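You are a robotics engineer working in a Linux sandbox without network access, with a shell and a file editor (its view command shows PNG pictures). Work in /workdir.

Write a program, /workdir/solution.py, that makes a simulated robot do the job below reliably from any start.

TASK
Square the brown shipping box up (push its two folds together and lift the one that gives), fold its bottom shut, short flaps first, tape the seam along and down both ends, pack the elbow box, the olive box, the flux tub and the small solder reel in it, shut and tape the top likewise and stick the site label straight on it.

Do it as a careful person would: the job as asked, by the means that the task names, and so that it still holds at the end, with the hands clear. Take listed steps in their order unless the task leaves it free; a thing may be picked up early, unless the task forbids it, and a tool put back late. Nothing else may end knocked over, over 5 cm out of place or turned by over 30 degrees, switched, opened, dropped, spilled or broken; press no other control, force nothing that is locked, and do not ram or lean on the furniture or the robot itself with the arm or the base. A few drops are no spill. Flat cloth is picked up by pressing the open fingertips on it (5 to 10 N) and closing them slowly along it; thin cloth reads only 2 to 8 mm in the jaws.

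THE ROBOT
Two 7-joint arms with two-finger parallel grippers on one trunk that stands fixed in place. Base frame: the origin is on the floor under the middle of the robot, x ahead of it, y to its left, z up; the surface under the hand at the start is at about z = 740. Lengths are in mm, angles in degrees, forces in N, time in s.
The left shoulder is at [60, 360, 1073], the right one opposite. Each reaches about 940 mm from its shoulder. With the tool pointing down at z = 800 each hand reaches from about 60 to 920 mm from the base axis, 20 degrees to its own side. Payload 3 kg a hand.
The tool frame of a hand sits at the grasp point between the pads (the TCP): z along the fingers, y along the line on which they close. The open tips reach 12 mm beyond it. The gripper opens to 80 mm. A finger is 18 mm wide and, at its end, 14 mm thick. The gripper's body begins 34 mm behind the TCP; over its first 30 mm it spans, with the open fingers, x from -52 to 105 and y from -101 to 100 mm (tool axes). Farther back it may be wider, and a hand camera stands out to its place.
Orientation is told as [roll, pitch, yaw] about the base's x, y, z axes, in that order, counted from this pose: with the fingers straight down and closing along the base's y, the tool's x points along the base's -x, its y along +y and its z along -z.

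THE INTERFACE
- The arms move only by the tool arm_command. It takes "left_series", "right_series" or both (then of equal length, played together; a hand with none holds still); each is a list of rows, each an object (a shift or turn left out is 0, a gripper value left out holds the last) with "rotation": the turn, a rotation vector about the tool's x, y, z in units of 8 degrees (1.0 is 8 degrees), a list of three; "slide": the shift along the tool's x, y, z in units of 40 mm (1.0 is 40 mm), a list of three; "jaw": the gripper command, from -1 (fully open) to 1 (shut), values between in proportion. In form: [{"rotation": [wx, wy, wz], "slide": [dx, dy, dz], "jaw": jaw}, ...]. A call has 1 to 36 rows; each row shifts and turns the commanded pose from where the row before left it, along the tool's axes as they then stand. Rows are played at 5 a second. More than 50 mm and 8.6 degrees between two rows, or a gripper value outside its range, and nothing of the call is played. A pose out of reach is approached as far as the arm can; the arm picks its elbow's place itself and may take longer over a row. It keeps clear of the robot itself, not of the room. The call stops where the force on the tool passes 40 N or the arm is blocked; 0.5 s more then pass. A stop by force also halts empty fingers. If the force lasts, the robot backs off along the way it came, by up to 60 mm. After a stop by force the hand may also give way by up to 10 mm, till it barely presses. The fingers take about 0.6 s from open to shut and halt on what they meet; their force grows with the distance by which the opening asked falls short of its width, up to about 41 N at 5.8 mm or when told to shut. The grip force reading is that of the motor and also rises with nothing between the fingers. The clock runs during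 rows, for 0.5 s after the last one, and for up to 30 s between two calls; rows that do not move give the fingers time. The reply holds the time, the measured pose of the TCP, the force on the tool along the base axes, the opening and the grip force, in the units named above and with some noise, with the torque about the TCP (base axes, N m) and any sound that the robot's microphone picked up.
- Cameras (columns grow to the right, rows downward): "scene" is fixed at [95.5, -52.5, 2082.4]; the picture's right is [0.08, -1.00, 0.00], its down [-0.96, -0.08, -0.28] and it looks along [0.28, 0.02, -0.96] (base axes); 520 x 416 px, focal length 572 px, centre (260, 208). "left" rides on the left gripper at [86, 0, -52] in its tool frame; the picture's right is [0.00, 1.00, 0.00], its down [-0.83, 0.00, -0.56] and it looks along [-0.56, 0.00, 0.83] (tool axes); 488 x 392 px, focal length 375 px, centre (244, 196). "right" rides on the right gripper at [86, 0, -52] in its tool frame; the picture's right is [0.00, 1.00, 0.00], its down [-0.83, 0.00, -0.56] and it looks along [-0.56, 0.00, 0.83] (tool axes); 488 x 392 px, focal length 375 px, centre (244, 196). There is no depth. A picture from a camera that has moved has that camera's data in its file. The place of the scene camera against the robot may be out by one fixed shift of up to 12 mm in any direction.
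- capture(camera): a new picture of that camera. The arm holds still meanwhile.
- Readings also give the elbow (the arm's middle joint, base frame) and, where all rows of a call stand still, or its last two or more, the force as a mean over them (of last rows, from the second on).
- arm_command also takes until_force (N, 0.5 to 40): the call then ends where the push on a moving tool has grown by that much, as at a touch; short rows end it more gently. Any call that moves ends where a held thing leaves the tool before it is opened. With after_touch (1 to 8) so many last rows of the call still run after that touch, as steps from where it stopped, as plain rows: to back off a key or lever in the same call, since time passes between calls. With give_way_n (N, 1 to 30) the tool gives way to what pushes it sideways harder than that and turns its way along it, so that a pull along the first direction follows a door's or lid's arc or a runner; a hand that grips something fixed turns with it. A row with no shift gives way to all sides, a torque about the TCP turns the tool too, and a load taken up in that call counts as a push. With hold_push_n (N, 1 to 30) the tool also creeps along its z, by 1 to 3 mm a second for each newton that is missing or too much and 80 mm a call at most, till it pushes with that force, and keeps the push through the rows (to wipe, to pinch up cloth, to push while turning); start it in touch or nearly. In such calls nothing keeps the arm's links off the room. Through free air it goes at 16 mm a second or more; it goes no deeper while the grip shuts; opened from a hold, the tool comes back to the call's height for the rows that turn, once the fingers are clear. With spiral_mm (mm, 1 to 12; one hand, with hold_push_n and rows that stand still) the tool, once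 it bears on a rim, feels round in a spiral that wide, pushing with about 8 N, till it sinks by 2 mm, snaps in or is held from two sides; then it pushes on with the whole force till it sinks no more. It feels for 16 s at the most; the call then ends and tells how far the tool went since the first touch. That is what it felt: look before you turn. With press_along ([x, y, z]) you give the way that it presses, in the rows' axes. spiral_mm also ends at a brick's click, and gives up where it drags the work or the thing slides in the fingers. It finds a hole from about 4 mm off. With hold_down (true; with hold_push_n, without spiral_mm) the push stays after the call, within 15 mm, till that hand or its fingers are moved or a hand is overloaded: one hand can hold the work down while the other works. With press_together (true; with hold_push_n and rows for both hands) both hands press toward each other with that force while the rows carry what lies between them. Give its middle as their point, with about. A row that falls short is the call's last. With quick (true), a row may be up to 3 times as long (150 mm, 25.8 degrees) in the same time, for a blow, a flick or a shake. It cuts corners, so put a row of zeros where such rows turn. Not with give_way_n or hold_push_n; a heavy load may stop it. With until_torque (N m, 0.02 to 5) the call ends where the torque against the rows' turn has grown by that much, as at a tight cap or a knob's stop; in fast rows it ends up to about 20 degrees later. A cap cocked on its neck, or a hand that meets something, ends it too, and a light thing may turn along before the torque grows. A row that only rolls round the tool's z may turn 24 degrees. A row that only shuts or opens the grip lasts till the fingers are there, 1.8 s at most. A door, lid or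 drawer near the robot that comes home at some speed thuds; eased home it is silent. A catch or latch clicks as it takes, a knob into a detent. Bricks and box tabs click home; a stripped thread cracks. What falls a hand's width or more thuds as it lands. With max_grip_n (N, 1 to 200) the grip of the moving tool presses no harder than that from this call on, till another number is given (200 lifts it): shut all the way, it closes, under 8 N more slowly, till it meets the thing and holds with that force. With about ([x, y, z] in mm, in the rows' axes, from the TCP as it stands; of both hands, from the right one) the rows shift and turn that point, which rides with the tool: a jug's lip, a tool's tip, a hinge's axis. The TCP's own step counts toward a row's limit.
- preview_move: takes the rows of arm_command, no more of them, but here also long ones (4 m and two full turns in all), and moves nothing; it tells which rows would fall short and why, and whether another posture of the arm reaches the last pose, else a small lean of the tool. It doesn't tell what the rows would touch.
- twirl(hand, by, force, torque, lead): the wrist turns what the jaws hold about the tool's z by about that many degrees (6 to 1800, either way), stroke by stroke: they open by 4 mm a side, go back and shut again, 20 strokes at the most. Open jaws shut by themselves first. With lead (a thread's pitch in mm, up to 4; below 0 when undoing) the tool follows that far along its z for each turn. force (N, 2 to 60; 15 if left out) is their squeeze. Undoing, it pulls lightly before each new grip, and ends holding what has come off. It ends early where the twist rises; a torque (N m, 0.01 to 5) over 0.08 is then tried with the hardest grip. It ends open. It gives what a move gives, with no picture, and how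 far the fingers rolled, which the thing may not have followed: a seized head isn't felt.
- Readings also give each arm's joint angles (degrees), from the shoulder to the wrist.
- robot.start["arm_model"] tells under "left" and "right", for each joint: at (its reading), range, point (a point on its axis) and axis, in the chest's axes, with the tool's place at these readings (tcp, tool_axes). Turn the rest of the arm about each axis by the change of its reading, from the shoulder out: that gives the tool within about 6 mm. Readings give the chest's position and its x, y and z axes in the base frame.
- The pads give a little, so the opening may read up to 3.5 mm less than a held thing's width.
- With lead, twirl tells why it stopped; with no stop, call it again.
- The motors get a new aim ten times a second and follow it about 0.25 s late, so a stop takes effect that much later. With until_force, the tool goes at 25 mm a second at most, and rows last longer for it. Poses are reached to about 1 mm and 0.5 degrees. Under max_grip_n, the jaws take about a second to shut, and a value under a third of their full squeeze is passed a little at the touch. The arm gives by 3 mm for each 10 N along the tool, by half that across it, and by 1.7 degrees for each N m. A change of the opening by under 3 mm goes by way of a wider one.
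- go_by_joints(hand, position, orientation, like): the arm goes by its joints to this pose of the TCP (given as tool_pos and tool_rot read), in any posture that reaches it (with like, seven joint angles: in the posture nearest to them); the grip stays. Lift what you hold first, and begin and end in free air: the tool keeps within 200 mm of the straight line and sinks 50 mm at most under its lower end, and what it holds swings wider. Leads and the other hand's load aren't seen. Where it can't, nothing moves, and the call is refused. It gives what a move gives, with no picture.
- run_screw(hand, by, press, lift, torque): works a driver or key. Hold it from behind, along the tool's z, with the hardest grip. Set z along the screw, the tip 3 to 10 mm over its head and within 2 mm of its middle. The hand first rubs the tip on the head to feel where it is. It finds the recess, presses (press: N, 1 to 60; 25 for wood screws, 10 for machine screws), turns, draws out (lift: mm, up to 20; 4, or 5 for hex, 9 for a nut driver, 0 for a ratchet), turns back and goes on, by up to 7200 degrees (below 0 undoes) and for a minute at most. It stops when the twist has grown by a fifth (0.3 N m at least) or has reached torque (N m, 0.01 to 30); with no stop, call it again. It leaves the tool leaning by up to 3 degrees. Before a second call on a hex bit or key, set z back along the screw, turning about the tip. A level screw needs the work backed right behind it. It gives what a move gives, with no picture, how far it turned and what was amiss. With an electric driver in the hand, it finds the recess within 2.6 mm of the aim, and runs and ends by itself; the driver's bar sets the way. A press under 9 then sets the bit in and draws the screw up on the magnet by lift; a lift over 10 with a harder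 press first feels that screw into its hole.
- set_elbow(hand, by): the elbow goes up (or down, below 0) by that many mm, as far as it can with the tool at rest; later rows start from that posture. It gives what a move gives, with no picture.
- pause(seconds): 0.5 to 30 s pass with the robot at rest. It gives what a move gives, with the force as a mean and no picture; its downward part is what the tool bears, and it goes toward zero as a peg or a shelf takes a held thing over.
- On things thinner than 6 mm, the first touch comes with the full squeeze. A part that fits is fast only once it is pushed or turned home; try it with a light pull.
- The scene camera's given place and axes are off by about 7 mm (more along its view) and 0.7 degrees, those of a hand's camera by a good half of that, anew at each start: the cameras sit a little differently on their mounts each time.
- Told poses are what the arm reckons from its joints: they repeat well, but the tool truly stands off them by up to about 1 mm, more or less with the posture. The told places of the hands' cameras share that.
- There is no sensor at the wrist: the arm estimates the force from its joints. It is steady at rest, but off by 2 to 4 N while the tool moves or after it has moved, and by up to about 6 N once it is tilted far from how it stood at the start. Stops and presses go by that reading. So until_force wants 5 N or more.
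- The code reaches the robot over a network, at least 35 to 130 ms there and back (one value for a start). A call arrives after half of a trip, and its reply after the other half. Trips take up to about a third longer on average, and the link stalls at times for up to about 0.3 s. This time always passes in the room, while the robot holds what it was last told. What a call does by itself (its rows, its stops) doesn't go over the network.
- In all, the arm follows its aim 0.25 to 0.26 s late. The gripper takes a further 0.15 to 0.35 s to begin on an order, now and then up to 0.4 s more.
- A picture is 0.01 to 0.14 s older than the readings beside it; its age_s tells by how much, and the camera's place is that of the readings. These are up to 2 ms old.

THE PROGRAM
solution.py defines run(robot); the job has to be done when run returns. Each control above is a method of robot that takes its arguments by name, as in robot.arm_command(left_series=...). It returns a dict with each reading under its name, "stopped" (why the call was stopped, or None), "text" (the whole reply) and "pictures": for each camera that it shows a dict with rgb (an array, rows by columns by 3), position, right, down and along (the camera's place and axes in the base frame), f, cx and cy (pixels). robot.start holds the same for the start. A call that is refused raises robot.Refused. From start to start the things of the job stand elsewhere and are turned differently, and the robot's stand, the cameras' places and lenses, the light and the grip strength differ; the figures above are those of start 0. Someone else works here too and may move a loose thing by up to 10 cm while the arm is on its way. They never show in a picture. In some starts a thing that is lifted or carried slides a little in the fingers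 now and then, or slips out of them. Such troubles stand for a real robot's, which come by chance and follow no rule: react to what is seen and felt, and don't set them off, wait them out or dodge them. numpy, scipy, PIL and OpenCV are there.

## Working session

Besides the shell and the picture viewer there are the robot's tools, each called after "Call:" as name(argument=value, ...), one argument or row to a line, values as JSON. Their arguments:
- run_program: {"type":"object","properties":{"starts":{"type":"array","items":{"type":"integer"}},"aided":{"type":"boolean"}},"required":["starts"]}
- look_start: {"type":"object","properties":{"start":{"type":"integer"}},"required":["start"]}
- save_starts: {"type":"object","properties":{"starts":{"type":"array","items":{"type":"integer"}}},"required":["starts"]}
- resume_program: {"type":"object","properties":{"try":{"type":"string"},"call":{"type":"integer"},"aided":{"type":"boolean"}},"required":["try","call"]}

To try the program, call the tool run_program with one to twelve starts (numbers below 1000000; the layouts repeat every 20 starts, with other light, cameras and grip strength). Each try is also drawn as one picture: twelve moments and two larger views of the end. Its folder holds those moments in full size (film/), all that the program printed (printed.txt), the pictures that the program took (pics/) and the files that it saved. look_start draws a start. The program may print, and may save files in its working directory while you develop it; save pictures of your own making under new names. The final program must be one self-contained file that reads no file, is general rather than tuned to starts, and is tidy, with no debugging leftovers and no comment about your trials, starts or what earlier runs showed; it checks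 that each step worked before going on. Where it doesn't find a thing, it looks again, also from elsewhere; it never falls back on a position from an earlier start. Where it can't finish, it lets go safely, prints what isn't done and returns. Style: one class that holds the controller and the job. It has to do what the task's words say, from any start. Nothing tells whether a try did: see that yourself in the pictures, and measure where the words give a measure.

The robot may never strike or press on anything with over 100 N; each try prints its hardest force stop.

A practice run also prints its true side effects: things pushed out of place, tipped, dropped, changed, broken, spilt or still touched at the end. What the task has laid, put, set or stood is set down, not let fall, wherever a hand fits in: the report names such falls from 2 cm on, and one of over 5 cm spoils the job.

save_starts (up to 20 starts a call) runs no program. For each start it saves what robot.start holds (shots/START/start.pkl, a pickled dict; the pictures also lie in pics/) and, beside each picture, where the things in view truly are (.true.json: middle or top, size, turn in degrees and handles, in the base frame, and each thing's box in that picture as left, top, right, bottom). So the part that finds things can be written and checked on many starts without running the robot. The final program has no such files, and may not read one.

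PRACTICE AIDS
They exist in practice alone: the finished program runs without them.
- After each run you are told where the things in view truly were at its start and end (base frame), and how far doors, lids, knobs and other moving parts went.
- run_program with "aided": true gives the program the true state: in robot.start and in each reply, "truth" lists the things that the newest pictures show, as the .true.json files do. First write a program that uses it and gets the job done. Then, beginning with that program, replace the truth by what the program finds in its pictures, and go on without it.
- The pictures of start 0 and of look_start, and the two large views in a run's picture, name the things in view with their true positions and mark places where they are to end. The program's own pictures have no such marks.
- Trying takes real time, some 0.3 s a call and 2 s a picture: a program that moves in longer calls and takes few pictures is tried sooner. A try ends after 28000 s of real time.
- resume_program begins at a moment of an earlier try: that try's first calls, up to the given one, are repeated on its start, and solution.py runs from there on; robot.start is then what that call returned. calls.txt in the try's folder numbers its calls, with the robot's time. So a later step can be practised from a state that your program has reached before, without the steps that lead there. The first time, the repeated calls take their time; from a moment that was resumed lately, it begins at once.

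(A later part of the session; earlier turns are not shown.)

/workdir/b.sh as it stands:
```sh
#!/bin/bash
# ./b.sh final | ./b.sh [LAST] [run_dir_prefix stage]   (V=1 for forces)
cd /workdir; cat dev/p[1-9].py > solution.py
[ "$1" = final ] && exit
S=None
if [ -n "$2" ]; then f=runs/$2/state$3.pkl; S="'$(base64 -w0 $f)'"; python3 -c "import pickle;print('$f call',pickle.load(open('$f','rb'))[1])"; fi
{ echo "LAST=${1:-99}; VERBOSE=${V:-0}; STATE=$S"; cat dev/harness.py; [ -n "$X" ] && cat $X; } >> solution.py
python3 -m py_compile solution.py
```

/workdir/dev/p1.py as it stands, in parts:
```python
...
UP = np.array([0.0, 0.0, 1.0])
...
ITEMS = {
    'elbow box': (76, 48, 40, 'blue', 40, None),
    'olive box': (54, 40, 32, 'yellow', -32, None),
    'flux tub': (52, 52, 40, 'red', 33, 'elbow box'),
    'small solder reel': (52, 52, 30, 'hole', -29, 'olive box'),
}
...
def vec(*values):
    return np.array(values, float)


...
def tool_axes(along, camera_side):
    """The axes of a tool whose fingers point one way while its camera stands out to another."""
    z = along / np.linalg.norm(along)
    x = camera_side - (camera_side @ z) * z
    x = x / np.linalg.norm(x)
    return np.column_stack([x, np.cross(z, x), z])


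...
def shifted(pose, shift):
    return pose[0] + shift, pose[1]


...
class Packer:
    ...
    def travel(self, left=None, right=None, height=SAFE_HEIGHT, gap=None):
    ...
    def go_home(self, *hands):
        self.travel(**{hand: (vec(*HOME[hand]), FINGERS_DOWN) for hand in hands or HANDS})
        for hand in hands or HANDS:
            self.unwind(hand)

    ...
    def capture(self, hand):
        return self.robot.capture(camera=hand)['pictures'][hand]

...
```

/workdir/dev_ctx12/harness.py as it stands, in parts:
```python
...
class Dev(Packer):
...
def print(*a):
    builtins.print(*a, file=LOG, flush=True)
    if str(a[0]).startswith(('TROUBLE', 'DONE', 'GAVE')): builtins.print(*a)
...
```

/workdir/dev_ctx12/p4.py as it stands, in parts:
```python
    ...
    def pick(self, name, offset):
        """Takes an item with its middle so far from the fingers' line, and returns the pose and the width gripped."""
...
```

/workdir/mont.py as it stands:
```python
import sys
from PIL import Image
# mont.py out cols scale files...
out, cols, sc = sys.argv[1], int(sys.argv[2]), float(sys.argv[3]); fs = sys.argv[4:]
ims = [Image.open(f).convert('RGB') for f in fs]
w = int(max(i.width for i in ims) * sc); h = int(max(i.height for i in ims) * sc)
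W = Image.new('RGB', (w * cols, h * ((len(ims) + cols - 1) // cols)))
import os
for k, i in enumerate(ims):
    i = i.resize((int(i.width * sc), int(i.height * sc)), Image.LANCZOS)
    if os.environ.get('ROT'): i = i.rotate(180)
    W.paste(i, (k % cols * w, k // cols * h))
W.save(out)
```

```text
truly, at the start (base frame, mm): brown shipping box middle [519.0, -36.0, 742.0], turned -75.0 degrees; elbow box middle [500.0, 262.0, 764.0], turned -157.0 degrees; brown shipping box inside top [475.0, -47.0, 828.0], turned -75.0 degrees; olive box middle [376.0, 308.0, 760.0], turned -157.0 degrees; flux tub middle [407.0, 224.0, 764.0], turned -157.0 degrees; small solder reel middle [470.0, 347.0, 759.0], turned -157.0 degrees; site label middle [671.0, 218.0, 815.0], turned -86.0 degrees; order tray middle [441.0, 287.0, 746.0], turned -157.0 degrees; brown shipping box left bottom flap middle [423.0, -25.0, 749.0], turned to 0.0 degrees (shut 90.0, open 0.0); brown shipping box front bottom flap middle [428.0, -60.0, 742.0], turned to 0.0 degrees (shut 90.0, open 0.0); brown shipping box left wall middle [510.0, -2.0, 749.0], turned to 2.0 degrees (shut 90.0, open 0.0); label feeder middle [697.0, 220.0, 777.0], turned -86.0 degrees; brown shipping box back bottom flap middle [470.0, -224.0, 752.0], turned to 0.0 degrees (shut 90.0, open 0.0); brown shipping box left top flap middle [597.0, 21.0, 749.0], turned to 0.0 degrees (shut 90.0, open 0.0); brown shipping box front top flap middle [609.0, -12.0, 742.0], turned to 0.0 degrees (shut 90.0, open 0.0); brown shipping box back wall middle [561.0, -200.0, 752.0], turned to 178.0 degrees (shut 90.0, open 0.0)
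truly, at the end (base frame, mm): brown shipping box middle [574.0, -160.0, 792.0], turned -90.0 degrees; elbow box middle [528.0, -159.0, 763.0], turned 0.0 degrees; flux tub middle [521.0, -160.0, 803.0], turned -87.0 degrees; small solder reel middle [459.0, -160.0, 798.0], turned 95.0 degrees; site label middle [671.0, 218.0, 815.0], turned -86.0 degrees; order tray middle [440.0, 287.0, 746.0], turned -158.0 degrees; brown shipping box right top flap middle [487.0, -238.0, 839.0], turned to 89.5 degrees (shut 90.0, open 0.0); brown shipping box right wall middle [486.0, -281.0, 792.0], turned to 89.9 degrees (shut 90.0, open 0.0); brown shipping box back top flap middle [433.0, -159.0, 871.0], turned to 50.5 degrees (shut 90.0, open 0.0)
truly, parts that move: brown shipping box left bottom flap turns from 90 (shut) to 0 (open) degrees: 0 at the start, 0 to 147.5 on the way, 89.8 at the end; brown shipping box front bottom flap turns from 90 (shut) to 0 (open) degrees: 0 at the start, 0 to 90.3 on the way, 90 at the end; brown shipping box left wall turns from 90 (shut) to 0 (open) degrees: 2 at the start, 2 to 130.1 on the way, 89.9 at the end; brown shipping box back bottom flap turns from 90 (shut) to 0 (open) degrees: 0 at the start, 0 to 90.3 on the way, 90 at the end; brown shipping box left top flap turns from 90 (shut) to 0 (open) degrees: 0 at the start, 0 to 145.4 on the way, 88.2 at the end; brown shipping box front top flap turns from 90 (shut) to 0 (open) degrees: 0 at the start, -43.4 to 88.2 on the way, 51.8 at the end; brown shipping box back wall turns from 90 (shut) to 0 (open) degrees: 178 at the start, 49.9 to 178 on the way, 90.1 at the end; brown shipping box right bottom flap turns from 90 (shut) to 0 (open) degrees: -0 at the start, -0 to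 148.1 on the way, 89.8 at the end
TROUBLE [135] what was held slipped out of the fingers tape_bottom:1178 tape:1172 put_gun_back:962 travel:314
TROUBLE [215] what was held slipped out of the fingers pack:1265 travel:314
TROUBLE [312] the tape gun was not found tape_top:1181 tape:1170 take_gun:913 ready_gun:892 find_gun:562 find:1425 find:542
TROUBLE [339] the tape gun was not found tape_top:1181 tape:1170 take_gun:913 ready_gun:892 find_gun:562 find:1425 find:542
TROUBLE [366] the tape gun was not found tape_top:1181 tape:1170 take_gun:913 ready_gun:892 find_gun:562 find:1425 find:542
TROUBLE [393] the tape gun was not found tape_top:1181 tape:1170 take_gun:913 ready_gun:892 find_gun:562 find:1425 find:542
GAVE UP tape its top

start 159: the program ran to its end; ended at 951 s after 385 calls; force stops 0; side effects: none; picture: runs/109_start159/film.png
truly, at the start (base frame, mm): elbow box middle [485.0, 100.0, 764.0], turned -179.0 degrees; brown shipping box inside top [481.0, -181.0, 828.0], turned -114.0 degrees; olive box middle [386.0, 188.0, 760.0], turned -179.0 degrees; flux tub middle [385.0, 98.0, 764.0], turned -179.0 degrees; small solder reel middle [488.0, 190.0, 759.0], turned -179.0 degrees; site label middle [635.0, 61.0, 815.0], turned -110.0 degrees; label feeder middle [659.0, 53.0, 777.0], turned -110.0 degrees; order tray middle [439.0, 144.0, 746.0], turned -179.0 degrees; brown shipping box left top flap middle [618.0, -204.0, 749.0], turned to 0.0 degrees (shut 90.0, open 0.0); brown shipping box front top flap middle [608.0, -237.0, 742.0], turned to 0.0 degrees (shut 90.0, open 0.0); brown shipping box left wall middle [536.0, -167.0, 749.0], turned to 2.0 degrees (shut 90.0, open 0.0); brown shipping box back top flap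 middle [539.0, -393.0, 752.0], turned to 0.0 degrees (shut 90.0, open 0.0); brown shipping box back wall middle [453.0, -355.0, 752.0], turned to 178.0 degrees (shut 90.0, open 0.0); brown shipping box left bottom flap middle [454.0, -131.0, 749.0], turned to 0.0 degrees (shut 90.0, open 0.0); brown shipping box front bottom flap middle [436.0, -161.0, 742.0], turned to 0.0 degrees (shut 90.0, open 0.0); brown shipping box back bottom flap middle [367.0, -317.0, 752.0], turned to 0.0 degrees (shut 90.0, open 0.0)
truly, at the end (base frame, mm): brown shipping box middle [575.0, -175.0, 792.0], turned -91.0 degrees; site label middle [447.0, -172.0, 845.0], turned 179.0 degrees; brown shipping box right top flap middle [488.0, -251.0, 839.0], turned to 90.0 degrees (shut 90.0, open 0.0); red tape gun middle [553.0, -529.0, 769.0], turned -10.0 degrees; brown shipping box right wall middle [487.0, -295.0, 792.0], turned to 91.0 degrees (shut 90.0, open 0.0); order tray middle [439.0, 144.0, 746.0], turned -179.0 degrees; brown shipping box back top flap middle [445.0, -171.0, 843.0], turned to 90.2 degrees (shut 90.0, open 0.0)
truly, parts that move: brown shipping box left top flap turns from 90 (shut) to 0 (open) degrees: 0 at the start, 0 to 148.6 on the way, 90.1 at the end; brown shipping box front top flap turns from 90 (shut) to 0 (open) degrees: 0 at the start, -43 to 90.3 on the way, 90.1 at the end; brown shipping box left wall turns from 90 (shut) to 0 (open) degrees: 2 at the start, 2 to 129.8 on the way, 91 at the end; brown shipping box back top flap turns from 90 (shut) to 0 (open) degrees: 0 at the start, -42.5 to 90.3 on the way, 90.2 at the end; brown shipping box back wall turns from 90 (shut) to 0 (open) degrees: 178 at the start, 50.2 to 178 on the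 way, 89 at the end; brown shipping box left bottom flap turns from 90 (shut) to 0 (open) degrees: 0 at the start, 0 to 149 on the way, 89.7 at the end; brown shipping box front bottom flap turns from 90 (shut) to 0 (open) degrees: 0 at the start, 0 to 90.3 on the way, 90 at the end; brown shipping box back bottom flap turns from 90 (shut) to 0 (open) degrees: 0 at the start, 0 to 90.3 on the way, 90 at the end
DONE

start 160: the program ran to its end; ended at 665 s after 286 calls; force stops 0; side effects: none; picture: runs/109_start160/film.png
truly, at the start (base frame, mm): elbow box middle [354.0, 299.0, 764.0], turned 6.0 degrees; brown shipping box inside top [384.0, -153.0, 828.0], turned -73.0 degrees; olive box middle [461.0, 220.0, 760.0], turned 6.0 degrees; flux tub middle [454.0, 310.0, 764.0], turned 6.0 degrees; small solder reel middle [359.0, 209.0, 759.0], turned 6.0 degrees; site label middle [590.0, 61.0, 815.0], turned -108.0 degrees; brown shipping box back wall middle [477.0, -302.0, 752.0], turned to 178.0 degrees (shut 90.0, open 0.0); brown shipping box back top flap middle [567.0, -275.0, 752.0], turned to 0.0 degrees (shut 90.0, open 0.0); brown shipping box front top flap middle [517.0, -112.0, 742.0], turned to 0.0 degrees (shut 90.0, open 0.0); brown shipping box left top flap middle [503.0, -80.0, 749.0], turned to 0.0 degrees (shut 90.0, open 0.0); brown shipping box left wall middle [417.0, -106.0, 749.0], turned to 2.0 degrees (shut 90.0, open 0.0); brown shipping box back bottom flap middle [387.0, -330.0, 752.0], turned to 0.0 degrees (shut 90.0, open 0.0); brown shipping box front bottom flap middle [337.0, -167.0, 742.0], turned to 0.0 degrees (shut 90.0, open 0.0); brown shipping box left bottom flap middle [331.0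, -133.0, 749.0], turned to 0.0 degrees (shut 90.0, open 0.0); order tray middle [404.0, 259.0, 746.0], turned 6.0 degrees; label feeder middle [615.0, 53.0, 777.0], turned -108.0 degrees
truly, at the end (base frame, mm): brown shipping box middle [576.0, -182.0, 792.0], turned -89.0 degrees; elbow box middle [531.0, -177.0, 764.0], turned 2.0 degrees; brown shipping box inside top [489.0, -184.0, 748.0], turned -89.0 degrees; olive box middle [429.0, -10.0, 760.0], turned 76.0 degrees; flux tub middle [454.0, 310.0, 764.0], turned 6.0 degrees; small solder reel middle [359.0, 209.0, 759.0], turned 6.0 degrees; site label middle [590.0, 61.0, 815.0], turned -108.0 degrees; brown shipping box right top flap middle [492.0, -304.0, 882.0], turned to -0.0 degrees (shut 90.0, open 0.0); red tape gun middle [526.0, -552.0, 769.0], turned -9.0 degrees; brown shipping box right wall middle [492.0, -304.0, 792.0], turned to 91.4 degrees (shut 90.0, open 0.0); order tray middle [404.0, 259.0, 746.0], turned 6.0 degrees; brown shipping box back top flap middle [386.0, -182.0, 883.0], turned to -21.9 degrees (shut 90.0, open 0.0); brown shipping box front top flap middle [592.0, -182.0, 883.0], turned to -22.7 degrees (shut 90.0, open 0.0)
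truly, parts that move: brown shipping box back wall turns from 90 (shut) to 0 (open) degrees: 178 at the start, 49.8 to 178 on the way, 88.6 at the end; brown shipping box back top flap turns from 90 (shut) to 0 (open) degrees: 0 at the start, -42.4 to 1.4 on the way, -21.9 at the end; brown shipping box front top flap turns from 90 (shut) to 0 (open) degrees: 0 at the start, -43.6 to 4.3 on the way, -22.7 at the end; brown shipping box left top flap turns from 90 (shut) to 0 (open) degrees: 0 at the start, 0 to 1.6 on the way, 1.5 at the end; brown shipping box left wall turns from 90 (shut) to 0 (open) degrees: 2 at the start, 2 to 130.2 on the way, 91.4 at the end; brown shipping box back bottom flap turns from 90 (shut) to 0 (open) degrees: 0 at the start, 0 to 90.3 on the way, 90 at the end; brown shipping box front bottom flap turns from 90 (shut) to 0 (open) degrees: 0 at the start, 0 to 90.3 on the way, 90.2 at the end; brown shipping box left bottom flap turns from 90 (shut) to 0 (open) degrees: 0 at the start, 0 to 147 on the way, 89.9 at the end
TROUBLE [191] what was held slipped out of the fingers pack:1265 travel:314
TROUBLE [226] what was held slipped out of the fingers pack:1265 travel:314
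TROUBLE [247] the olive box was missed pack:1261 pick:1241
TROUBLE [264] the olive box was missed pack:1261 pick:1241
TROUBLE [281] the olive box was missed pack:1261 pick:1241
GAVE UP pack the olive box

start 161: the program ran to its end; ended at 973 s after 391 calls; force stops 0; side effects: none; picture: runs/109_start161/film.png
truly, at the start (base frame, mm): brown shipping box middle [571.0, -206.0, 742.0], turned -87.0 degrees; elbow box middle [623.0, 253.0, 764.0], turned -83.0 degrees; brown shipping box inside top [527.0, -209.0, 828.0], turned -87.0 degrees; olive box middle [545.0, 146.0, 760.0], turned -83.0 degrees; flux tub middle [635.0, 154.0, 764.0], turned -83.0 degrees; small solder reel middle [533.0, 247.0, 759.0], turned -83.0 degrees; site label middle [762.0, 26.0, 815.0], turned -84.0 degrees; brown shipping box left bottom flap middle [479.0, -176.0, 749.0], turned to 0.0 degrees (shut 90.0, open 0.0); brown shipping box front bottom flap middle [477.0, -212.0, 742.0], turned to 0.0 degrees (shut 90.0, open 0.0); order tray middle [584.0, 203.0, 746.0], turned -83.0 degrees; brown shipping box left wall middle [569.0, -171.0, 749.0], turned to 2.0 degrees (shut 90.0, open 0.0); brown shipping box back bottom flap middle [487.0, -381.0, 752.0], turned to 0.0 degrees (shut 90.0, open 0.0); brown shipping box back wall middle [581.0, -376.0, 752.0], turned to 178.0 degrees (shut 90.0, open 0.0); brown shipping box left top flap middle [659.0, -166.0, 749.0], turned to 0.0 degrees (shut 90.0, open 0.0); brown shipping box front top flap middle [665.0, -201.0, 742.0], turned to 0.0 degrees (shut 90.0, open 0.0); brown shipping box back top flap middle [675.0, -370.0, 752.0], turned to 0.0 degrees (shut 90.0, open 0.0)
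truly, at the end (base frame, mm): brown shipping box middle [608.0, -162.0, 792.0], turned -90.0 degrees; site label middle [480.0, -158.0, 845.0], turned 179.0 degrees; brown shipping box right top flap middle [522.0, -238.0, 839.0], turned to 90.0 degrees (shut 90.0, open 0.0); brown shipping box right wall middle [520.0, -281.0, 792.0], turned to 91.7 degrees (shut 90.0, open 0.0); red tape gun middle [599.0, -622.0, 769.0], turned 23.0 degrees; order tray middle [584.0, 203.0, 746.0], turned -83.0 degrees
truly, parts that move: brown shipping box left bottom flap turns from 90 (shut) to 0 (open) degrees: 0 at the start, 0 to 148.9 on the way, 89.7 at the end; brown shipping box front bottom flap turns from 90 (shut) to 0 (open) degrees: 0 at the start, 0 to 90.3 on the way, 90 at the end; brown shipping box left wall turns from 90 (shut) to 0 (open) degrees: 2 at the start, 2 to 130.8 on the way, 91.7 at the end; brown shipping box back bottom flap turns from 90 (shut) to 0 (open) degrees: 0 at the start, 0 to 90.3 on the way, 90 at the end; brown shipping box back wall turns from 90 (shut) to 0 (open) degrees: 178 at the start, 49.2 to 178 on the way, 88.3 at the end; brown shipping box left top flap turns from 90 (shut) to 0 (open) degrees: 0 at the start, 0 to 146.9 on the way, 90 at the end; brown shipping box front top flap turns from 90 (shut) to 0 (open) degrees: 0 at the start, -42.9 to 90.3 on the way, 90.1 at the end; brown shipping box back top flap turns from 90 (shut) to 0 (open) degrees: 0 at the start, -43.1 to 90.3 on the way, 90.2 at the end
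DONE

start 162: the program ran to its end; ended at 1097 s after 434 calls; force stops 0; side effects: none; picture: runs/109_start162/film.png
truly, at the start (base frame, mm): elbow box middle [415.0, 194.0, 764.0], turned 76.0 degrees; brown shipping box inside top [458.0, -36.0, 828.0], turned -98.0 degrees; olive box middle [525.0, 267.0, 760.0], turned 76.0 degrees; flux tub middle [438.0, 291.0, 764.0], turned 76.0 degrees; small solder reel middle [501.0, 167.0, 759.0], turned 76.0 degrees; site label middle [675.0, 143.0, 815.0], turned -80.0 degrees; brown shipping box left wall middle [507.0, -8.0, 749.0], turned to 2.0 degrees (shut 90.0, open 0.0); brown shipping box left top flap middle [597.0, -20.0, 749.0], turned to 0.0 degrees (shut 90.0, open 0.0); brown shipping box front top flap middle [595.0, -56.0, 742.0], turned to 0.0 degrees (shut 90.0, open 0.0); brown shipping box back wall middle [479.0, -211.0, 752.0], turned to 178.0 degrees (shut 90.0, open 0.0); brown shipping box left bottom flap middle [418.0, 5.0, 749.0], turned to 0.0 degrees (shut 90.0, open 0.0); brown shipping box front bottom flap middle [410.0, -30.0, 742.0], turned to 0.0 degrees (shut 90.0, open 0.0); brown shipping box back top flap middle [572.0, -224.0, 752.0], turned to 0.0 degrees (shut 90.0, open 0.0); brown shipping box back bottom flap middle [386.0, -198.0, 752.0], turned to 0.0 degrees (shut 90.0, open 0.0); order tray middle [469.0, 227.0, 746.0], turned 76.0 degrees; label feeder middle [700.0, 148.0, 777.0], turned -80.0 degrees
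truly, at the end (base frame, mm): brown shipping box middle [576.0, -161.0, 792.0], turned -90.0 degrees; site label middle [447.0, -160.0, 845.0], turned 179.0 degrees; red tape gun middle [520.0, -484.0, 769.0], turned -2.0 degrees; brown shipping box right top flap middle [490.0, -238.0, 839.0], turned to 89.9 degrees (shut 90.0, open 0.0); order tray middle [469.0, 227.0, 746.0], turned 76.0 degrees; brown shipping box right wall middle [489.0, -281.0, 792.0], turned to 91.2 degrees (shut 90.0, open 0.0)
truly, parts that move: brown shipping box left wall turns from 90 (shut) to 0 (open) degrees: 2 at the start, 2 to 131.4 on the way, 91.2 at the end; brown shipping box left top flap turns from 90 (shut) to 0 (open) degrees: 0 at the start, 0 to 147.1 on the way, 89.9 at the end; brown shipping box front top flap turns from 90 (shut) to 0 (open) degrees: 0 at the start, -43.1 to 90.3 on the way, 90.1 at the end; brown shipping box back wall turns from 90 (shut) to 0 (open) degrees: 178 at the start, 48.6 to 178 on the way, 88.8 at the end; brown shipping box left bottom flap turns from 90 (shut) to 0 (open) degrees: 0 at the start, 0 to 147.7 on the way, 89.7 at the end; brown shipping box front bottom flap turns from 90 (shut) to 0 (open) degrees: 0 at the start, 0 to 90.4 on the way, 90 at the end; brown shipping box back top flap turns from 90 (shut) to 0 (open) degrees: 0 at the start, -42.2 to 90.3 on the way, 90.2 at the end; brown shipping box back bottom flap turns from 90 (shut) to 0 (open) degrees: 0 at the start, 0 to 90.3 on the way, 90 at the end
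TROUBLE [311] a pose was out of reach tape_top:1181 tape:1171 run_tape:1123 tape_seam:1093
DONE

start 163: the program ran to its end; ended at 919 s after 370 calls; force stops 0; side effects: none; picture: runs/109_start163/film.png
truly, at the start (base frame, mm): elbow box middle [404.0, 86.0, 764.0], turned 96.0 degrees; brown shipping box inside top [401.0, -185.0, 828.0], turned -74.0 degrees; olive box middle [484.0, 192.0, 760.0], turned 96.0 degrees; flux tub middle [394.0, 186.0, 764.0], turned 96.0 degrees; small solder reel middle [494.0, 91.0, 759.0], turned 96.0 degrees; site label middle [663.0, 139.0, 815.0], turned -66.0 degrees; label feeder middle [686.0, 149.0, 777.0], turned -66.0 degrees; order tray middle [444.0, 136.0, 746.0], turned 96.0 degrees; brown shipping box back wall middle [490.0, -337.0, 752.0], turned to 178.0 degrees (shut 90.0, open 0.0); brown shipping box back bottom flap middle [399.0, -362.0, 752.0], turned to 0.0 degrees (shut 90.0, open 0.0); brown shipping box back top flap middle [580.0, -311.0, 752.0], turned to 0.0 degrees (shut 90.0, open 0.0); brown shipping box left wall middle [435.0, -139.0, 749.0], turned to 2.0 degrees (shut 90.0, open 0.0); brown shipping box front bottom flap middle [354.0, -198.0, 742.0], turned to 0.0 degrees (shut 90.0, open 0.0); brown shipping box left bottom flap middle [348.0, -163.0, 749.0], turned to 0.0 degrees (shut 90.0, open 0.0); brown shipping box front top flap middle [535.0, -148.0, 742.0], turned to 0.0 degrees (shut 90.0, open 0.0); brown shipping box left top flap middle [521.0, -115.0, 749.0], turned to 0.0 degrees (shut 90.0, open 0.0)
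truly, at the end (base frame, mm): brown shipping box middle [578.0, -162.0, 792.0], turned -90.0 degrees; site label middle [451.0, -162.0, 845.0], turned 180.0 degrees; red tape gun middle [544.0, -571.0, 769.0], turned -18.0 degrees; brown shipping box right top flap middle [492.0, -239.0, 839.0], turned to 90.0 degrees (shut 90.0, open 0.0); brown shipping box right wall middle [491.0, -282.0, 792.0], turned to 90.7 degrees (shut 90.0, open 0.0); order tray middle [444.0, 136.0, 746.0], turned 96.0 degrees
truly, parts that move: brown shipping box back wall turns from 90 (shut) to 0 (open) degrees: 178 at the start, 49.9 to 178 on the way, 89.3 at the end; brown shipping box back bottom flap turns from 90 (shut) to 0 (open) degrees: 0 at the start, 0 to 90.4 on the way, 90 at the end; brown shipping box back top flap turns from 90 (shut) to 0 (open) degrees: 0 at the start, -42.9 to 90.4 on the way, 90.3 at the end; brown shipping box left wall turns from 90 (shut) to 0 (open) degrees: 2 at the start, 2 to 130.1 on the way, 90.7 at the end; brown shipping box front bottom flap turns from 90 (shut) to 0 (open) degrees: 0 at the start, 0 to 90.4 on the way, 90 at the end; brown shipping box left bottom flap turns from 90 (shut) to 0 (open) degrees: 0 at the start, 0 to 151.5 on the way, 89.7 at the end; brown shipping box front top flap turns from 90 (shut) to 0 (open) degrees: 0 at the start, -42.8 to 90.3 on the way, 90.2 at the end; brown shipping box left top flap turns from 90 (shut) to 0 (open) degrees: 0 at the start, 0 to 152.5 on the way, 92.3 at the end
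DONE

start 164: the program ran to its end; ended at 950 s after 383 calls; force stops 0; side effects: none; picture: runs/109_start164/film.png
truly, at the start (base frame, mm): brown shipping box middle [688.0, -158.0, 742.0], turned -66.0 degrees; elbow box middle [593.0, 217.0, 764.0], turned -87.0 degrees; brown shipping box inside top [647.0, -177.0, 828.0], turned -66.0 degrees; olive box middle [508.0, 116.0, 760.0], turned -87.0 degrees; flux tub middle [598.0, 117.0, 764.0], turned -87.0 degrees; small solder reel middle [503.0, 217.0, 759.0], turned -87.0 degrees; site label middle [760.0, 102.0, 815.0], turned -109.0 degrees; brown shipping box left bottom flap middle [591.0, -163.0, 749.0], turned to 0.0 degrees (shut 90.0, open 0.0); brown shipping box front bottom flap middle [602.0, -197.0, 742.0], turned to 0.0 degrees (shut 90.0, open 0.0); brown shipping box left wall middle [673.0, -126.0, 749.0], turned to 2.0 degrees (shut 90.0, open 0.0); order tray middle [550.0, 170.0, 746.0], turned -87.0 degrees; brown shipping box back bottom flap middle [672.0, -352.0, 752.0], turned to 0.0 degrees (shut 90.0, open 0.0); brown shipping box left top flap middle [755.0, -89.0, 749.0], turned to 0.0 degrees (shut 90.0, open 0.0); brown shipping box front top flap middle [773.0, -120.0, 742.0], turned to 0.0 degrees (shut 90.0, open 0.0); brown shipping box back wall middle [757.0, -313.0, 752.0], turned to 178.0 degrees (shut 90.0, open 0.0); label feeder middle [785.0, 93.0, 777.0], turned -109.0 degrees
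truly, at the end (base frame, mm): brown shipping box middle [603.0, -161.0, 792.0], turned -90.0 degrees; site label middle [471.0, -160.0, 845.0], turned 180.0 degrees; brown shipping box right top flap middle [518.0, -237.0, 839.0], turned to 89.9 degrees (shut 90.0, open 0.0); brown shipping box right wall middle [517.0, -281.0, 792.0], turned to 91.4 degrees (shut 90.0, open 0.0); red tape gun middle [614.0, -607.0, 769.0], turned 24.0 degrees; order tray middle [550.0, 170.0, 746.0], turned -87.0 degrees
truly, parts that move: brown shipping box left bottom flap turns from 90 (shut) to 0 (open) degrees: 0 at the start, 0 to 148.9 on the way, 89.7 at the end; brown shipping box front bottom flap turns from 90 (shut) to 0 (open) degrees: 0 at the start, 0 to 90.3 on the way, 90 at the end; brown shipping box left wall turns from 90 (shut) to 0 (open) degrees: 2 at the start, 2 to 131.2 on the way, 91.4 at the end; brown shipping box back bottom flap turns from 90 (shut) to 0 (open) degrees: 0 at the start, 0 to 90.3 on the way, 90 at the end; brown shipping box left top flap turns from 90 (shut) to 0 (open) degrees: 0 at the start, 0 to 148.2 on the way, 89.9 at the end; brown shipping box front top flap turns from 90 (shut) to 0 (open) degrees: 0 at the start, -42.6 to 90 on the way, 89.9 at the end; brown shipping box back wall turns from 90 (shut) to 0 (open) degrees: 178 at the start, 48.8 to 178 on the way, 88.6 at the end; brown shipping box right bottom flap turns from 90 (shut) to 0 (open) degrees: -0 at the start, -0 to 149 on the way, 89.7 at the end
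DONE

start 165: the program ran to its end; ended at 951 s after 368 calls; force stops 0; side effects: none; picture: runs/109_start165/film.png
truly, at the start (base frame, mm): elbow box middle [335.0, 120.0, 764.0], turned 68.0 degrees; brown shipping box inside top [389.0, -219.0, 828.0], turned -83.0 degrees; olive box middle [455.0, 177.0, 760.0], turned 68.0 degrees; flux tub middle [373.0, 213.0, 764.0], turned 68.0 degrees; small solder reel middle [417.0, 82.0, 759.0], turned 68.0 degrees; site label middle [597.0, 27.0, 815.0], turned -69.0 degrees; brown shipping box front top flap middle [526.0, -203.0, 742.0], turned to 0.0 degrees (shut 90.0, open 0.0); brown shipping box left top flap middle [518.0, -168.0, 749.0], turned to 0.0 degrees (shut 90.0, open 0.0); label feeder middle [621.0, 36.0, 777.0], turned -69.0 degrees; brown shipping box back top flap middle [546.0, -372.0, 752.0], turned to 0.0 degrees (shut 90.0, open 0.0); brown shipping box left wall middle [429.0, -179.0, 749.0], turned to 2.0 degrees (shut 90.0, open 0.0); brown shipping box back wall middle [453.0, -383.0, 752.0], turned to 178.0 degrees (shut 90.0, open 0.0); brown shipping box left bottom flap middle [339.0, -190.0, 749.0], turned to 0.0 degrees (shut 90.0, open 0.0); brown shipping box front bottom flap middle [340.0, -225.0, 742.0], turned to 0.0 degrees (shut 90.0, open 0.0); order tray middle [394.0, 145.0, 746.0], turned 68.0 degrees; brown shipping box back bottom flap middle [360.0, -394.0, 752.0], turned to 0.0 degrees (shut 90.0, open 0.0)
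truly, at the end (base frame, mm): brown shipping box middle [580.0, -210.0, 792.0], turned -89.0 degrees; site label middle [444.0, -201.0, 845.0], turned -180.0 degrees; brown shipping box right top flap middle [496.0, -289.0, 839.0], turned to 89.9 degrees (shut 90.0, open 0.0); brown shipping box right wall middle [496.0, -332.0, 792.0], turned to 91.4 degrees (shut 90.0, open 0.0); red tape gun middle [454.0, -641.0, 769.0], turned 5.0 degrees; brown shipping box back top flap middle [450.0, -209.0, 843.0], turned to 90.1 degrees (shut 90.0, open 0.0); brown shipping box front top flap middle [537.0, -211.0, 843.0], turned to 90.0 degrees (shut 90.0, open 0.0); order tray middle [394.0, 145.0, 746.0], turned 68.0 degrees
truly, parts that move: brown shipping box front top flap turns from 90 (shut) to 0 (open) degrees: 0 at the start, -44.1 to 90.2 on the way, 90 at the end; brown shipping box left top flap turns from 90 (shut) to 0 (open) degrees: 0 at the start, 0 to 146.9 on the way, 89.9 at the end; brown shipping box back top flap turns from 90 (shut) to 0 (open) degrees: 0 at the start, -42.3 to 90.3 on the way, 90.1 at the end; brown shipping box left wall turns from 90 (shut) to 0 (open) degrees: 2 at the start, 2 to 131.3 on the way, 91.4 at the end; brown shipping box back wall turns from 90 (shut) to 0 (open) degrees: 178 at the start, 48.7 to 178 on the way, 88.6 at the end; brown shipping box left bottom flap turns from 90 (shut) to 0 (open) degrees: 0 at the start, 0 to 149.5 on the way, 89.7 at the end; brown shipping box front bottom flap turns from 90 (shut) to 0 (open) degrees: 0 at the start, 0 to 90.3 on the way, 90 at the end; brown shipping box back bottom flap turns from 90 (shut) to 0 (open) degrees: 0 at the start, 0 to 90.3 on the way, 90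 at the end
DONE

start 166: the program ran to its end; ended at 962 s after 385 calls; force stops 0; side effects: none; picture: runs/109_start166/film.png
truly, at the start (base frame, mm): brown shipping box middle [499.0, -146.0, 742.0], turned -87.0 degrees; elbow box middle [452.0, 174.0, 764.0], turned -82.0 degrees; brown shipping box inside top [455.0, -149.0, 828.0], turned -87.0 degrees; olive box middle [375.0, 67.0, 760.0], turned -82.0 degrees; flux tub middle [465.0, 75.0, 764.0], turned -82.0 degrees; small solder reel middle [362.0, 168.0, 759.0], turned -82.0 degrees; site label middle [598.0, 82.0, 815.0], turned -104.0 degrees; brown shipping box back wall middle [509.0, -316.0, 752.0], turned to 178.0 degrees (shut 90.0, open 0.0); brown shipping box back bottom flap middle [415.0, -321.0, 752.0], turned to 0.0 degrees (shut 90.0, open 0.0); brown shipping box back top flap middle [603.0, -310.0, 752.0], turned to 0.0 degrees (shut 90.0, open 0.0); label feeder middle [623.0, 76.0, 777.0], turned -104.0 degrees; order tray middle [413.0, 124.0, 746.0], turned -82.0 degrees; brown shipping box left wall middle [497.0, -111.0, 749.0], turned to 2.0 degrees (shut 90.0, open 0.0); brown shipping box front bottom flap middle [405.0, -151.0, 742.0], turned to 0.0 degrees (shut 90.0, open 0.0); brown shipping box front top flap middle [593.0, -140.0, 742.0], turned to 0.0 degrees (shut 90.0, open 0.0); red tape gun middle [495.0, -529.0, 769.0], turned 11.0 degrees
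truly, at the end (base frame, mm): brown shipping box middle [575.0, -161.0, 792.0], turned -90.0 degrees; site label middle [446.0, -159.0, 845.0], turned 179.0 degrees; red tape gun middle [496.0, -529.0, 769.0], turned 11.0 degrees; brown shipping box right top flap middle [489.0, -238.0, 839.0], turned to 90.0 degrees (shut 90.0, open 0.0); brown shipping box right wall middle [488.0, -281.0, 792.0], turned to 91.0 degrees (shut 90.0, open 0.0); order tray middle [413.0, 124.0, 746.0], turned -82.0 degrees
truly, parts that move: brown shipping box back wall turns from 90 (shut) to 0 (open) degrees: 178 at the start, 48.2 to 178 on the way, 89 at the end; brown shipping box back bottom flap turns from 90 (shut) to 0 (open) degrees: 0 at the start, 0 to 90.3 on the way, 90 at the end; brown shipping box back top flap turns from 90 (shut) to 0 (open) degrees: 0 at the start, -41.8 to 90.4 on the way, 90.2 at the end; brown shipping box left wall turns from 90 (shut) to 0 (open) degrees: 2 at the start, 2 to 131.8 on the way, 91 at the end; brown shipping box front bottom flap turns from 90 (shut) to 0 (open) degrees: 0 at the start, 0 to 90.4 on the way, 90 at the end; brown shipping box front top flap turns from 90 (shut) to 0 (open) degrees: 0 at the start, -43.6 to 90.3 on the way, 90.2 at the end; brown shipping box right bottom flap turns from 90 (shut) to 0 (open) degrees: -0 at the start, -0 to 150.6 on the way, 89.7 at the end; brown shipping box right wall turns from 90 (shut) to 0 (open) degrees: 2 at the start, 2 to 131.8 on the way, 91 at the end
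DONE
```

```bash
cd /workdir && for s in 112 151 158 160; do echo "-- $s"; grep -E -A2 "left the tool" runs/109_start$s/log.txt | cut -c1-200 | sed 's/the held thing left the tool; the commanded pose is now the measured one//'; done; ls runs/109_start158/film; ls runs/109_start158/pics | tail -3; ls runs/109_start151/pics | grep png | tail -50 | tr '\n' ' '
```

```text
-- 112
[232 travel:314] STOP stopped in row 1 (left hand):  [495.5 240.  825.4] [ 449.5 -500.3 1149.8]
TROUBLE [232] what was held slipped out of the fingers pack:1265 travel:314
[235 swing:1420] swing left [-10. -31.  15. 136.   8.  74.   2.] [  2. -30.   6. 137.   3.  73.   6.]
-- 151
[346 run_tape:1117] STOP stopped in row 1 (right hand):  [ 374.9 -158.6  906.2] [ 508.3 -471.3 1223. ]
TROUBLE [346] what was held slipped out of the fingers tape_top:1181 tape:1171 run_tape:1117
[351 swing:1420] swing left [ 54. -38. -36. 135. -22.  78.  29.] [  4. -30.   4. 136.   2.  73.   7.]
-- 158
[135 travel:314] STOP stopped in row 9 (right hand):  [ 451.6  300.6 1149.9] [ 654.2 -481.4 1033.1]
TROUBLE [135] what was held slipped out of the fingers tape_bottom:1178 tape:1172 put_gun_back:962 travel:314
[138 swing:1420] swing left [  3. -30.   5. 136.   2.  73.   6.] [  3. -30.   5. 136.   2.  73.   6.]
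--
[215 travel:314] STOP stopped in row 9 (left hand):  [390.2 219.6 972.3] [ 450.8 -501.7 1148.7]
TROUBLE [215] what was held slipped out of the fingers pack:1265 travel:314
[218 swing:1420] swing left [ -4. -30.  10. 137.   6.  73.   4.] [  3. -30.   5. 137.   3.  73.   6.]
-- 160
[191 travel:314] STOP stopped in row 4 (left hand):  [338.3 295.8 891.8] [ 448.8 -500.5 1150. ]
TROUBLE [191] what was held slipped out of the fingers pack:1265 travel:314
[194 swing:1420] swing left [-21. -33.  25. 136.  13.  75.  -3.] [  3. -30.   4. 136.   2.  74.   7.]
--
[226 travel:314] STOP stopped in row 17 (left hand):  [ 462.7 -174.1  970.2] [ 448.3 -500.2 1150.3]
TROUBLE [226] what was held slipped out of the fingers pack:1265 travel:314
[229 swing:1420] swing left [-12. -31.  17. 136.   9.  74.   0.] [  3. -30.   4. 136.   2.  73.   6.]
00_0s.png
01_25s.png
02_69s.png
03_106s.png
04_156s.png
05_199s.png
06_282s.png
07_354s.png
08_496s.png
09_616s.png
10_802s.png
11_861s.png
441_right.png
443_right.json
443_right.png
291_left.png 293_left.png 306_right.png 309_left.png 311_left.png 324_right.png 327_left.png 329_left.png 342_right.png 345_left.png 347_left.png 360_right.png 375_right.png 377_right.png 380_right.png 383_right.png 391_right.png 406_right.png 408_right.png 410_right.png 412_right.png 414_right.png 416_right.png 418_right.png 420_right.png 422_right.png 424_right.png 426_right.png 434_right.png 436_right.png 438_right.png 440_right.png 442_right.png 444_right.png 446_right.png 448_right.png 450_right.png 452_right.png 454_right.png 461_right.png 463_right.png 465_right.png 468_right.png 470_right.png 472_right.png 474_right.png 476_right.png 478_right.png 480_right.png 482_right.png 
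```

View /workdir/runs/109_start158/film.png

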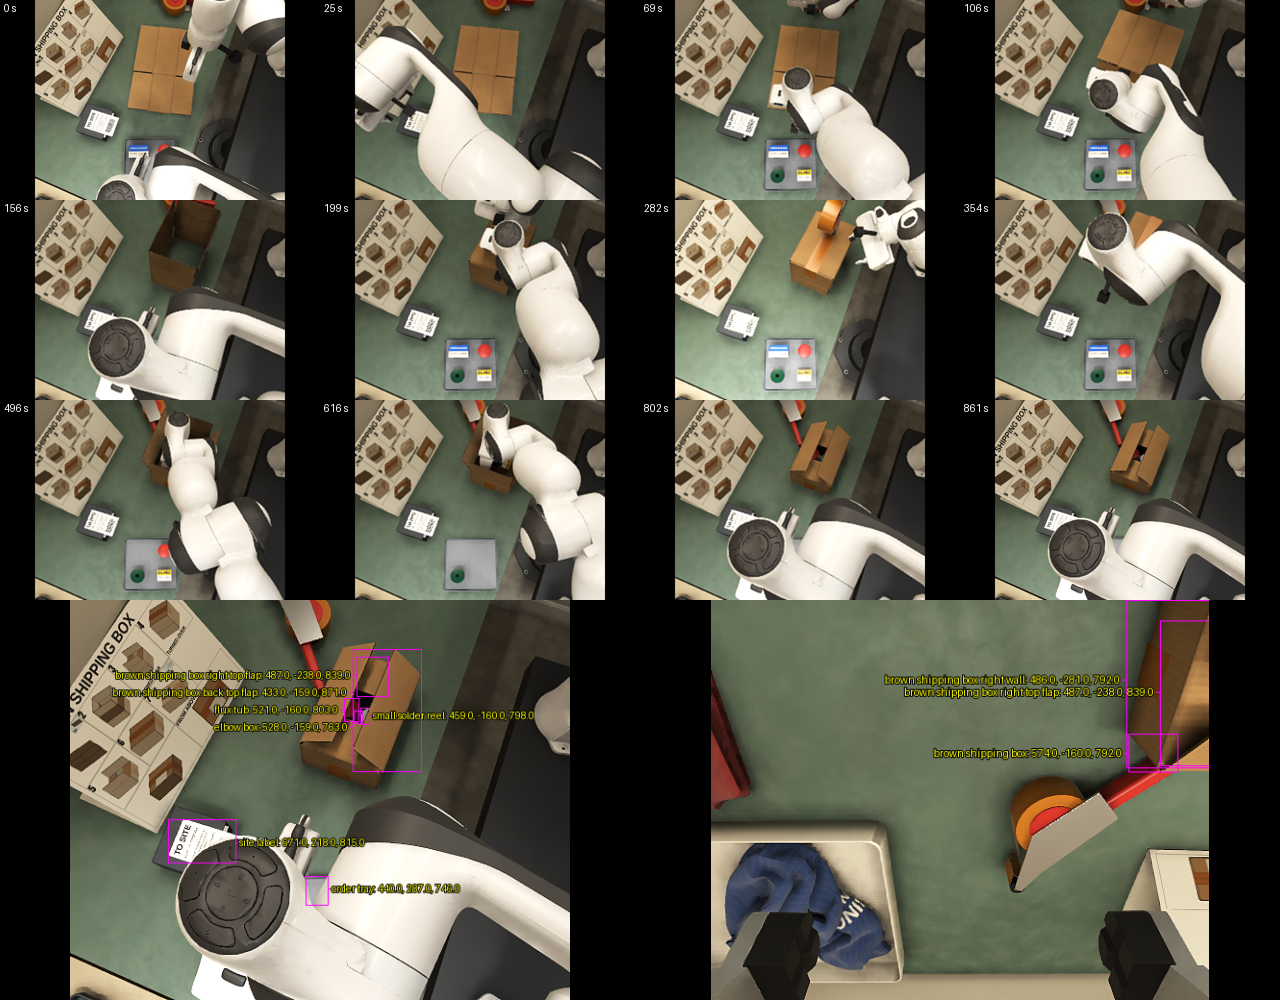

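```bash
cd /workdir && python3 mont.py v/a.png 3 0.8 runs/109_start151/pics/{406,408,416}_right.png runs/109_start151/film/11* $(ls runs/109_start160/pics/*_left.png | tail -1) runs/109_start160/film/11*; grep -E "found (olive|elbow)" runs/109_start160/log.txt; grep -E "found flux" runs/109_start112/log.txt;  grep -E "found olive" runs/109_start158/log.txt
```

```text
[184] found elbow box [353.4 298.6   5.8] 0
[202] found elbow box [339.4 296.2  14.4] 0
[219] found olive box [459.7 219.8   5.2] 0
[241] found olive box [431.9  -9.  255.3] 0
[258] found olive box [430.6  -9.1 255.3] 0
[275] found olive box [429.   -8.4 255.4] 0
[225] found flux tub [496.3 240.1  -0.2] 0
[243] found flux tub [499.9 240.9   3.2] 0
[208] found olive box [375.  309.2 203.3] 0
[228] found olive box [371.7 347.  202.3] 0
```

View /workdir/v/a.png

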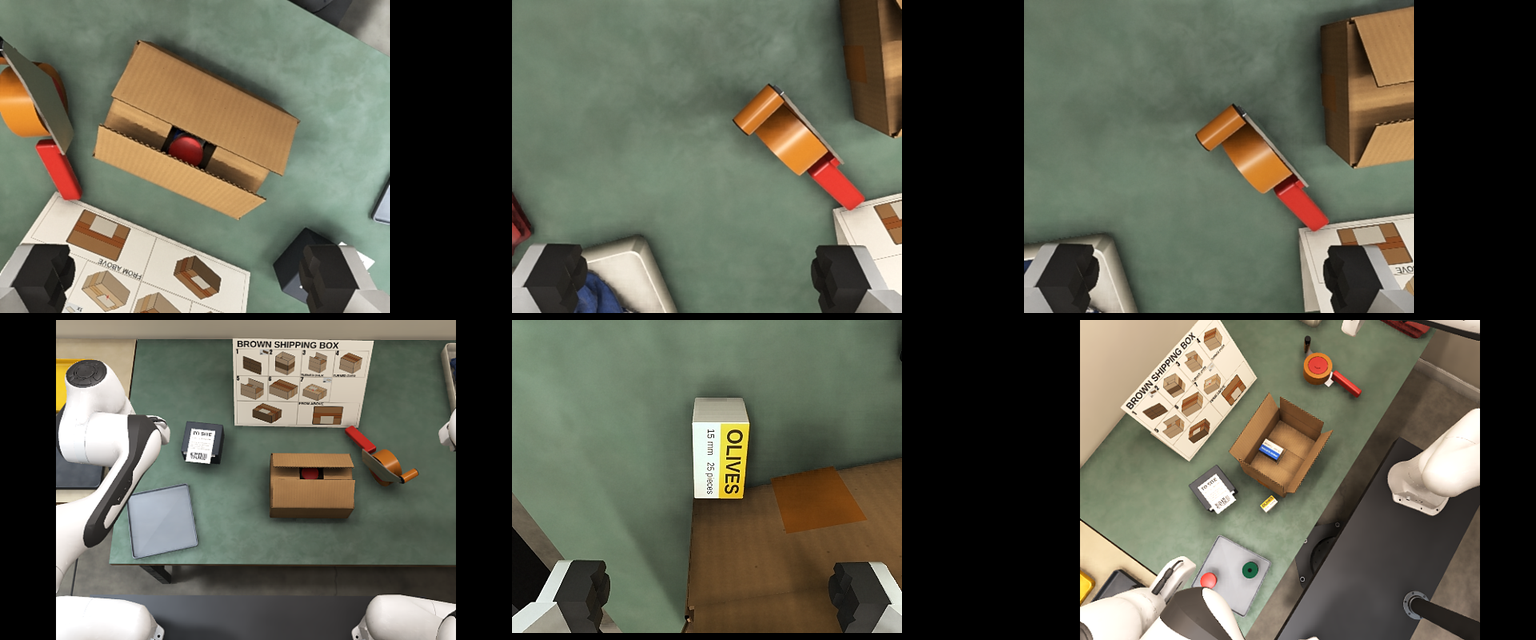

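```bash
cd /workdir && cp -r dev dev_ctx13a && cat > dev/x.py <<'E'
def bench(s):
    for name in ITEMS:
        s.go_home()
        pose,width=s.pick(name,0)
        show=(vec(450,60,1120), tool_axes(vec(0,-1,-0.25),UP))
        s.travel(left=show)
        eye=(vec(430,-130,1090), tool_axes(vec(0.1,1,-0.3),UP))
        s.travel(right=shifted(eye,vec(0,-30,-25)),height=1150,gap=80)
        s.capture('right'); s.capture('left')
        s.go_home('right')
        s.release(); s.release=None
    print('DONE')
Dev.steps=lambda s: [('b',lambda: bench(s))]*9
E
X=dev/x.py ./b.sh 8 109_start166 8
```

```text
runs/109_start166/state8.pkl call 191
```

Call:
resume_program(
  try="runs/109_start166",
  call=191,
)

```text
start 166: the program ran to its end; ended at 653 s after 72 calls; force stops 0; side effects: none; picture: runs/110_start166/film.png
truly, at the start (base frame, mm): brown shipping box middle [499.0, -146.0, 742.0], turned -87.0 degrees; elbow box middle [452.0, 174.0, 764.0], turned -82.0 degrees; brown shipping box inside top [455.0, -149.0, 828.0], turned -87.0 degrees; olive box middle [375.0, 67.0, 760.0], turned -82.0 degrees; flux tub middle [465.0, 75.0, 764.0], turned -82.0 degrees; small solder reel middle [362.0, 168.0, 759.0], turned -82.0 degrees; site label middle [598.0, 82.0, 815.0], turned -104.0 degrees; brown shipping box back wall middle [509.0, -316.0, 752.0], turned to 178.0 degrees (shut 90.0, open 0.0); brown shipping box back bottom flap middle [415.0, -321.0, 752.0], turned to 0.0 degrees (shut 90.0, open 0.0); brown shipping box back top flap middle [603.0, -310.0, 752.0], turned to 0.0 degrees (shut 90.0, open 0.0); label feeder middle [623.0, 76.0, 777.0], turned -104.0 degrees; order tray middle [413.0, 124.0, 746.0],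 turned -82.0 degrees; brown shipping box left wall middle [497.0, -111.0, 749.0], turned to 2.0 degrees (shut 90.0, open 0.0); brown shipping box front bottom flap middle [405.0, -151.0, 742.0], turned to 0.0 degrees (shut 90.0, open 0.0); brown shipping box front top flap middle [593.0, -140.0, 742.0], turned to 0.0 degrees (shut 90.0, open 0.0); red tape gun middle [495.0, -529.0, 769.0], turned 11.0 degrees
truly, at the end (base frame, mm): brown shipping box middle [574.0, -161.0, 792.0], turned -90.0 degrees; elbow box middle [452.0, 175.0, 764.0], turned -83.0 degrees; brown shipping box inside top [488.0, -161.0, 748.0], turned -90.0 degrees; olive box middle [375.0, 67.0, 760.0], turned -82.0 degrees; flux tub middle [465.0, 76.0, 764.0], turned -83.0 degrees; small solder reel middle [364.0, 169.0, 759.0], turned -82.0 degrees; site label middle [598.0, 82.0, 815.0], turned -104.0 degrees; order tray middle [413.0, 124.0, 746.0], turned -82.0 degrees; brown shipping box left wall middle [487.0, -38.0, 792.0], turned to 91.1 degrees (shut 90.0, open 0.0); brown shipping box left top flap middle [487.0, -38.0, 882.0], turned to -0.1 degrees (shut 90.0, open 0.0); label feeder middle [623.0, 76.0, 777.0], turned -104.0 degrees; brown shipping box left bottom flap middle [486.0, -81.0, 746.0], turned to 89.9 degrees (shut 90.0, open 0.0); brown shipping box back wall middle [401.0, -159.0, 792.0], turned to 88.9 degrees (shut 90.0, open 0.0); brown shipping box back top flap middle [385.0, -159.0, 883.0], turned to -21.5 degrees (shut 90.0, open 0.0); brown shipping box back bottom flap middle [444.0, -158.0, 742.0], turned to 90.0 degrees (shut 90.0, open 0.0); brown shipping box right top flap middle [489.0, -281.0, 882.0], turned to 0.3 degrees (shut 90.0, open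 0.0)
truly, parts that move: brown shipping box back wall turns from 90 (shut) to 0 (open) degrees: 178 at the start, 48.2 to 178 on the way, 88.9 at the end; brown shipping box back bottom flap turns from 90 (shut) to 0 (open) degrees: 0 at the start, 0 to 90.3 on the way, 90 at the end; brown shipping box back top flap turns from 90 (shut) to 0 (open) degrees: 0 at the start, -41.8 to 0.8 on the way, -21.5 at the end; brown shipping box left wall turns from 90 (shut) to 0 (open) degrees: 2 at the start, 2 to 131.8 on the way, 91.1 at the end; brown shipping box front bottom flap turns from 90 (shut) to 0 (open) degrees: 0 at the start, 0 to 90.4 on the way, 90.2 at the end; brown shipping box front top flap turns from 90 (shut) to 0 (open) degrees: 0 at the start, -43.6 to 2.6 on the way, -22.7 at the end; brown shipping box left top flap turns from 90 (shut) to 0 (open) degrees: 0 at the start, -0.1 to 0 on the way, -0.1 at the end; brown shipping box left bottom flap turns from 90 (shut) to 0 (open) degrees: 0 at the start, 0 to 149 on the way, 89.9 at the end
DONE
DONE
```

```bash
cd /workdir && ls runs/110_start166/pics | grep png | tr '\n' ' '; python3 mont.py v/a.png 4 0.7 $(ls runs/110_start166/pics/*_right.png | tail -4)  $(ls runs/110_start166/pics/*_left.png | tail -12 | awk 'NR%3==0')
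```

```text
233_left.png 235_left.png 243_right.png 244_left.png 253_left.png 255_left.png 263_right.png 264_left.png 273_left.png 275_left.png 282_right.png 283_left.png 292_left.png 294_left.png 301_right.png 302_left.png 
```

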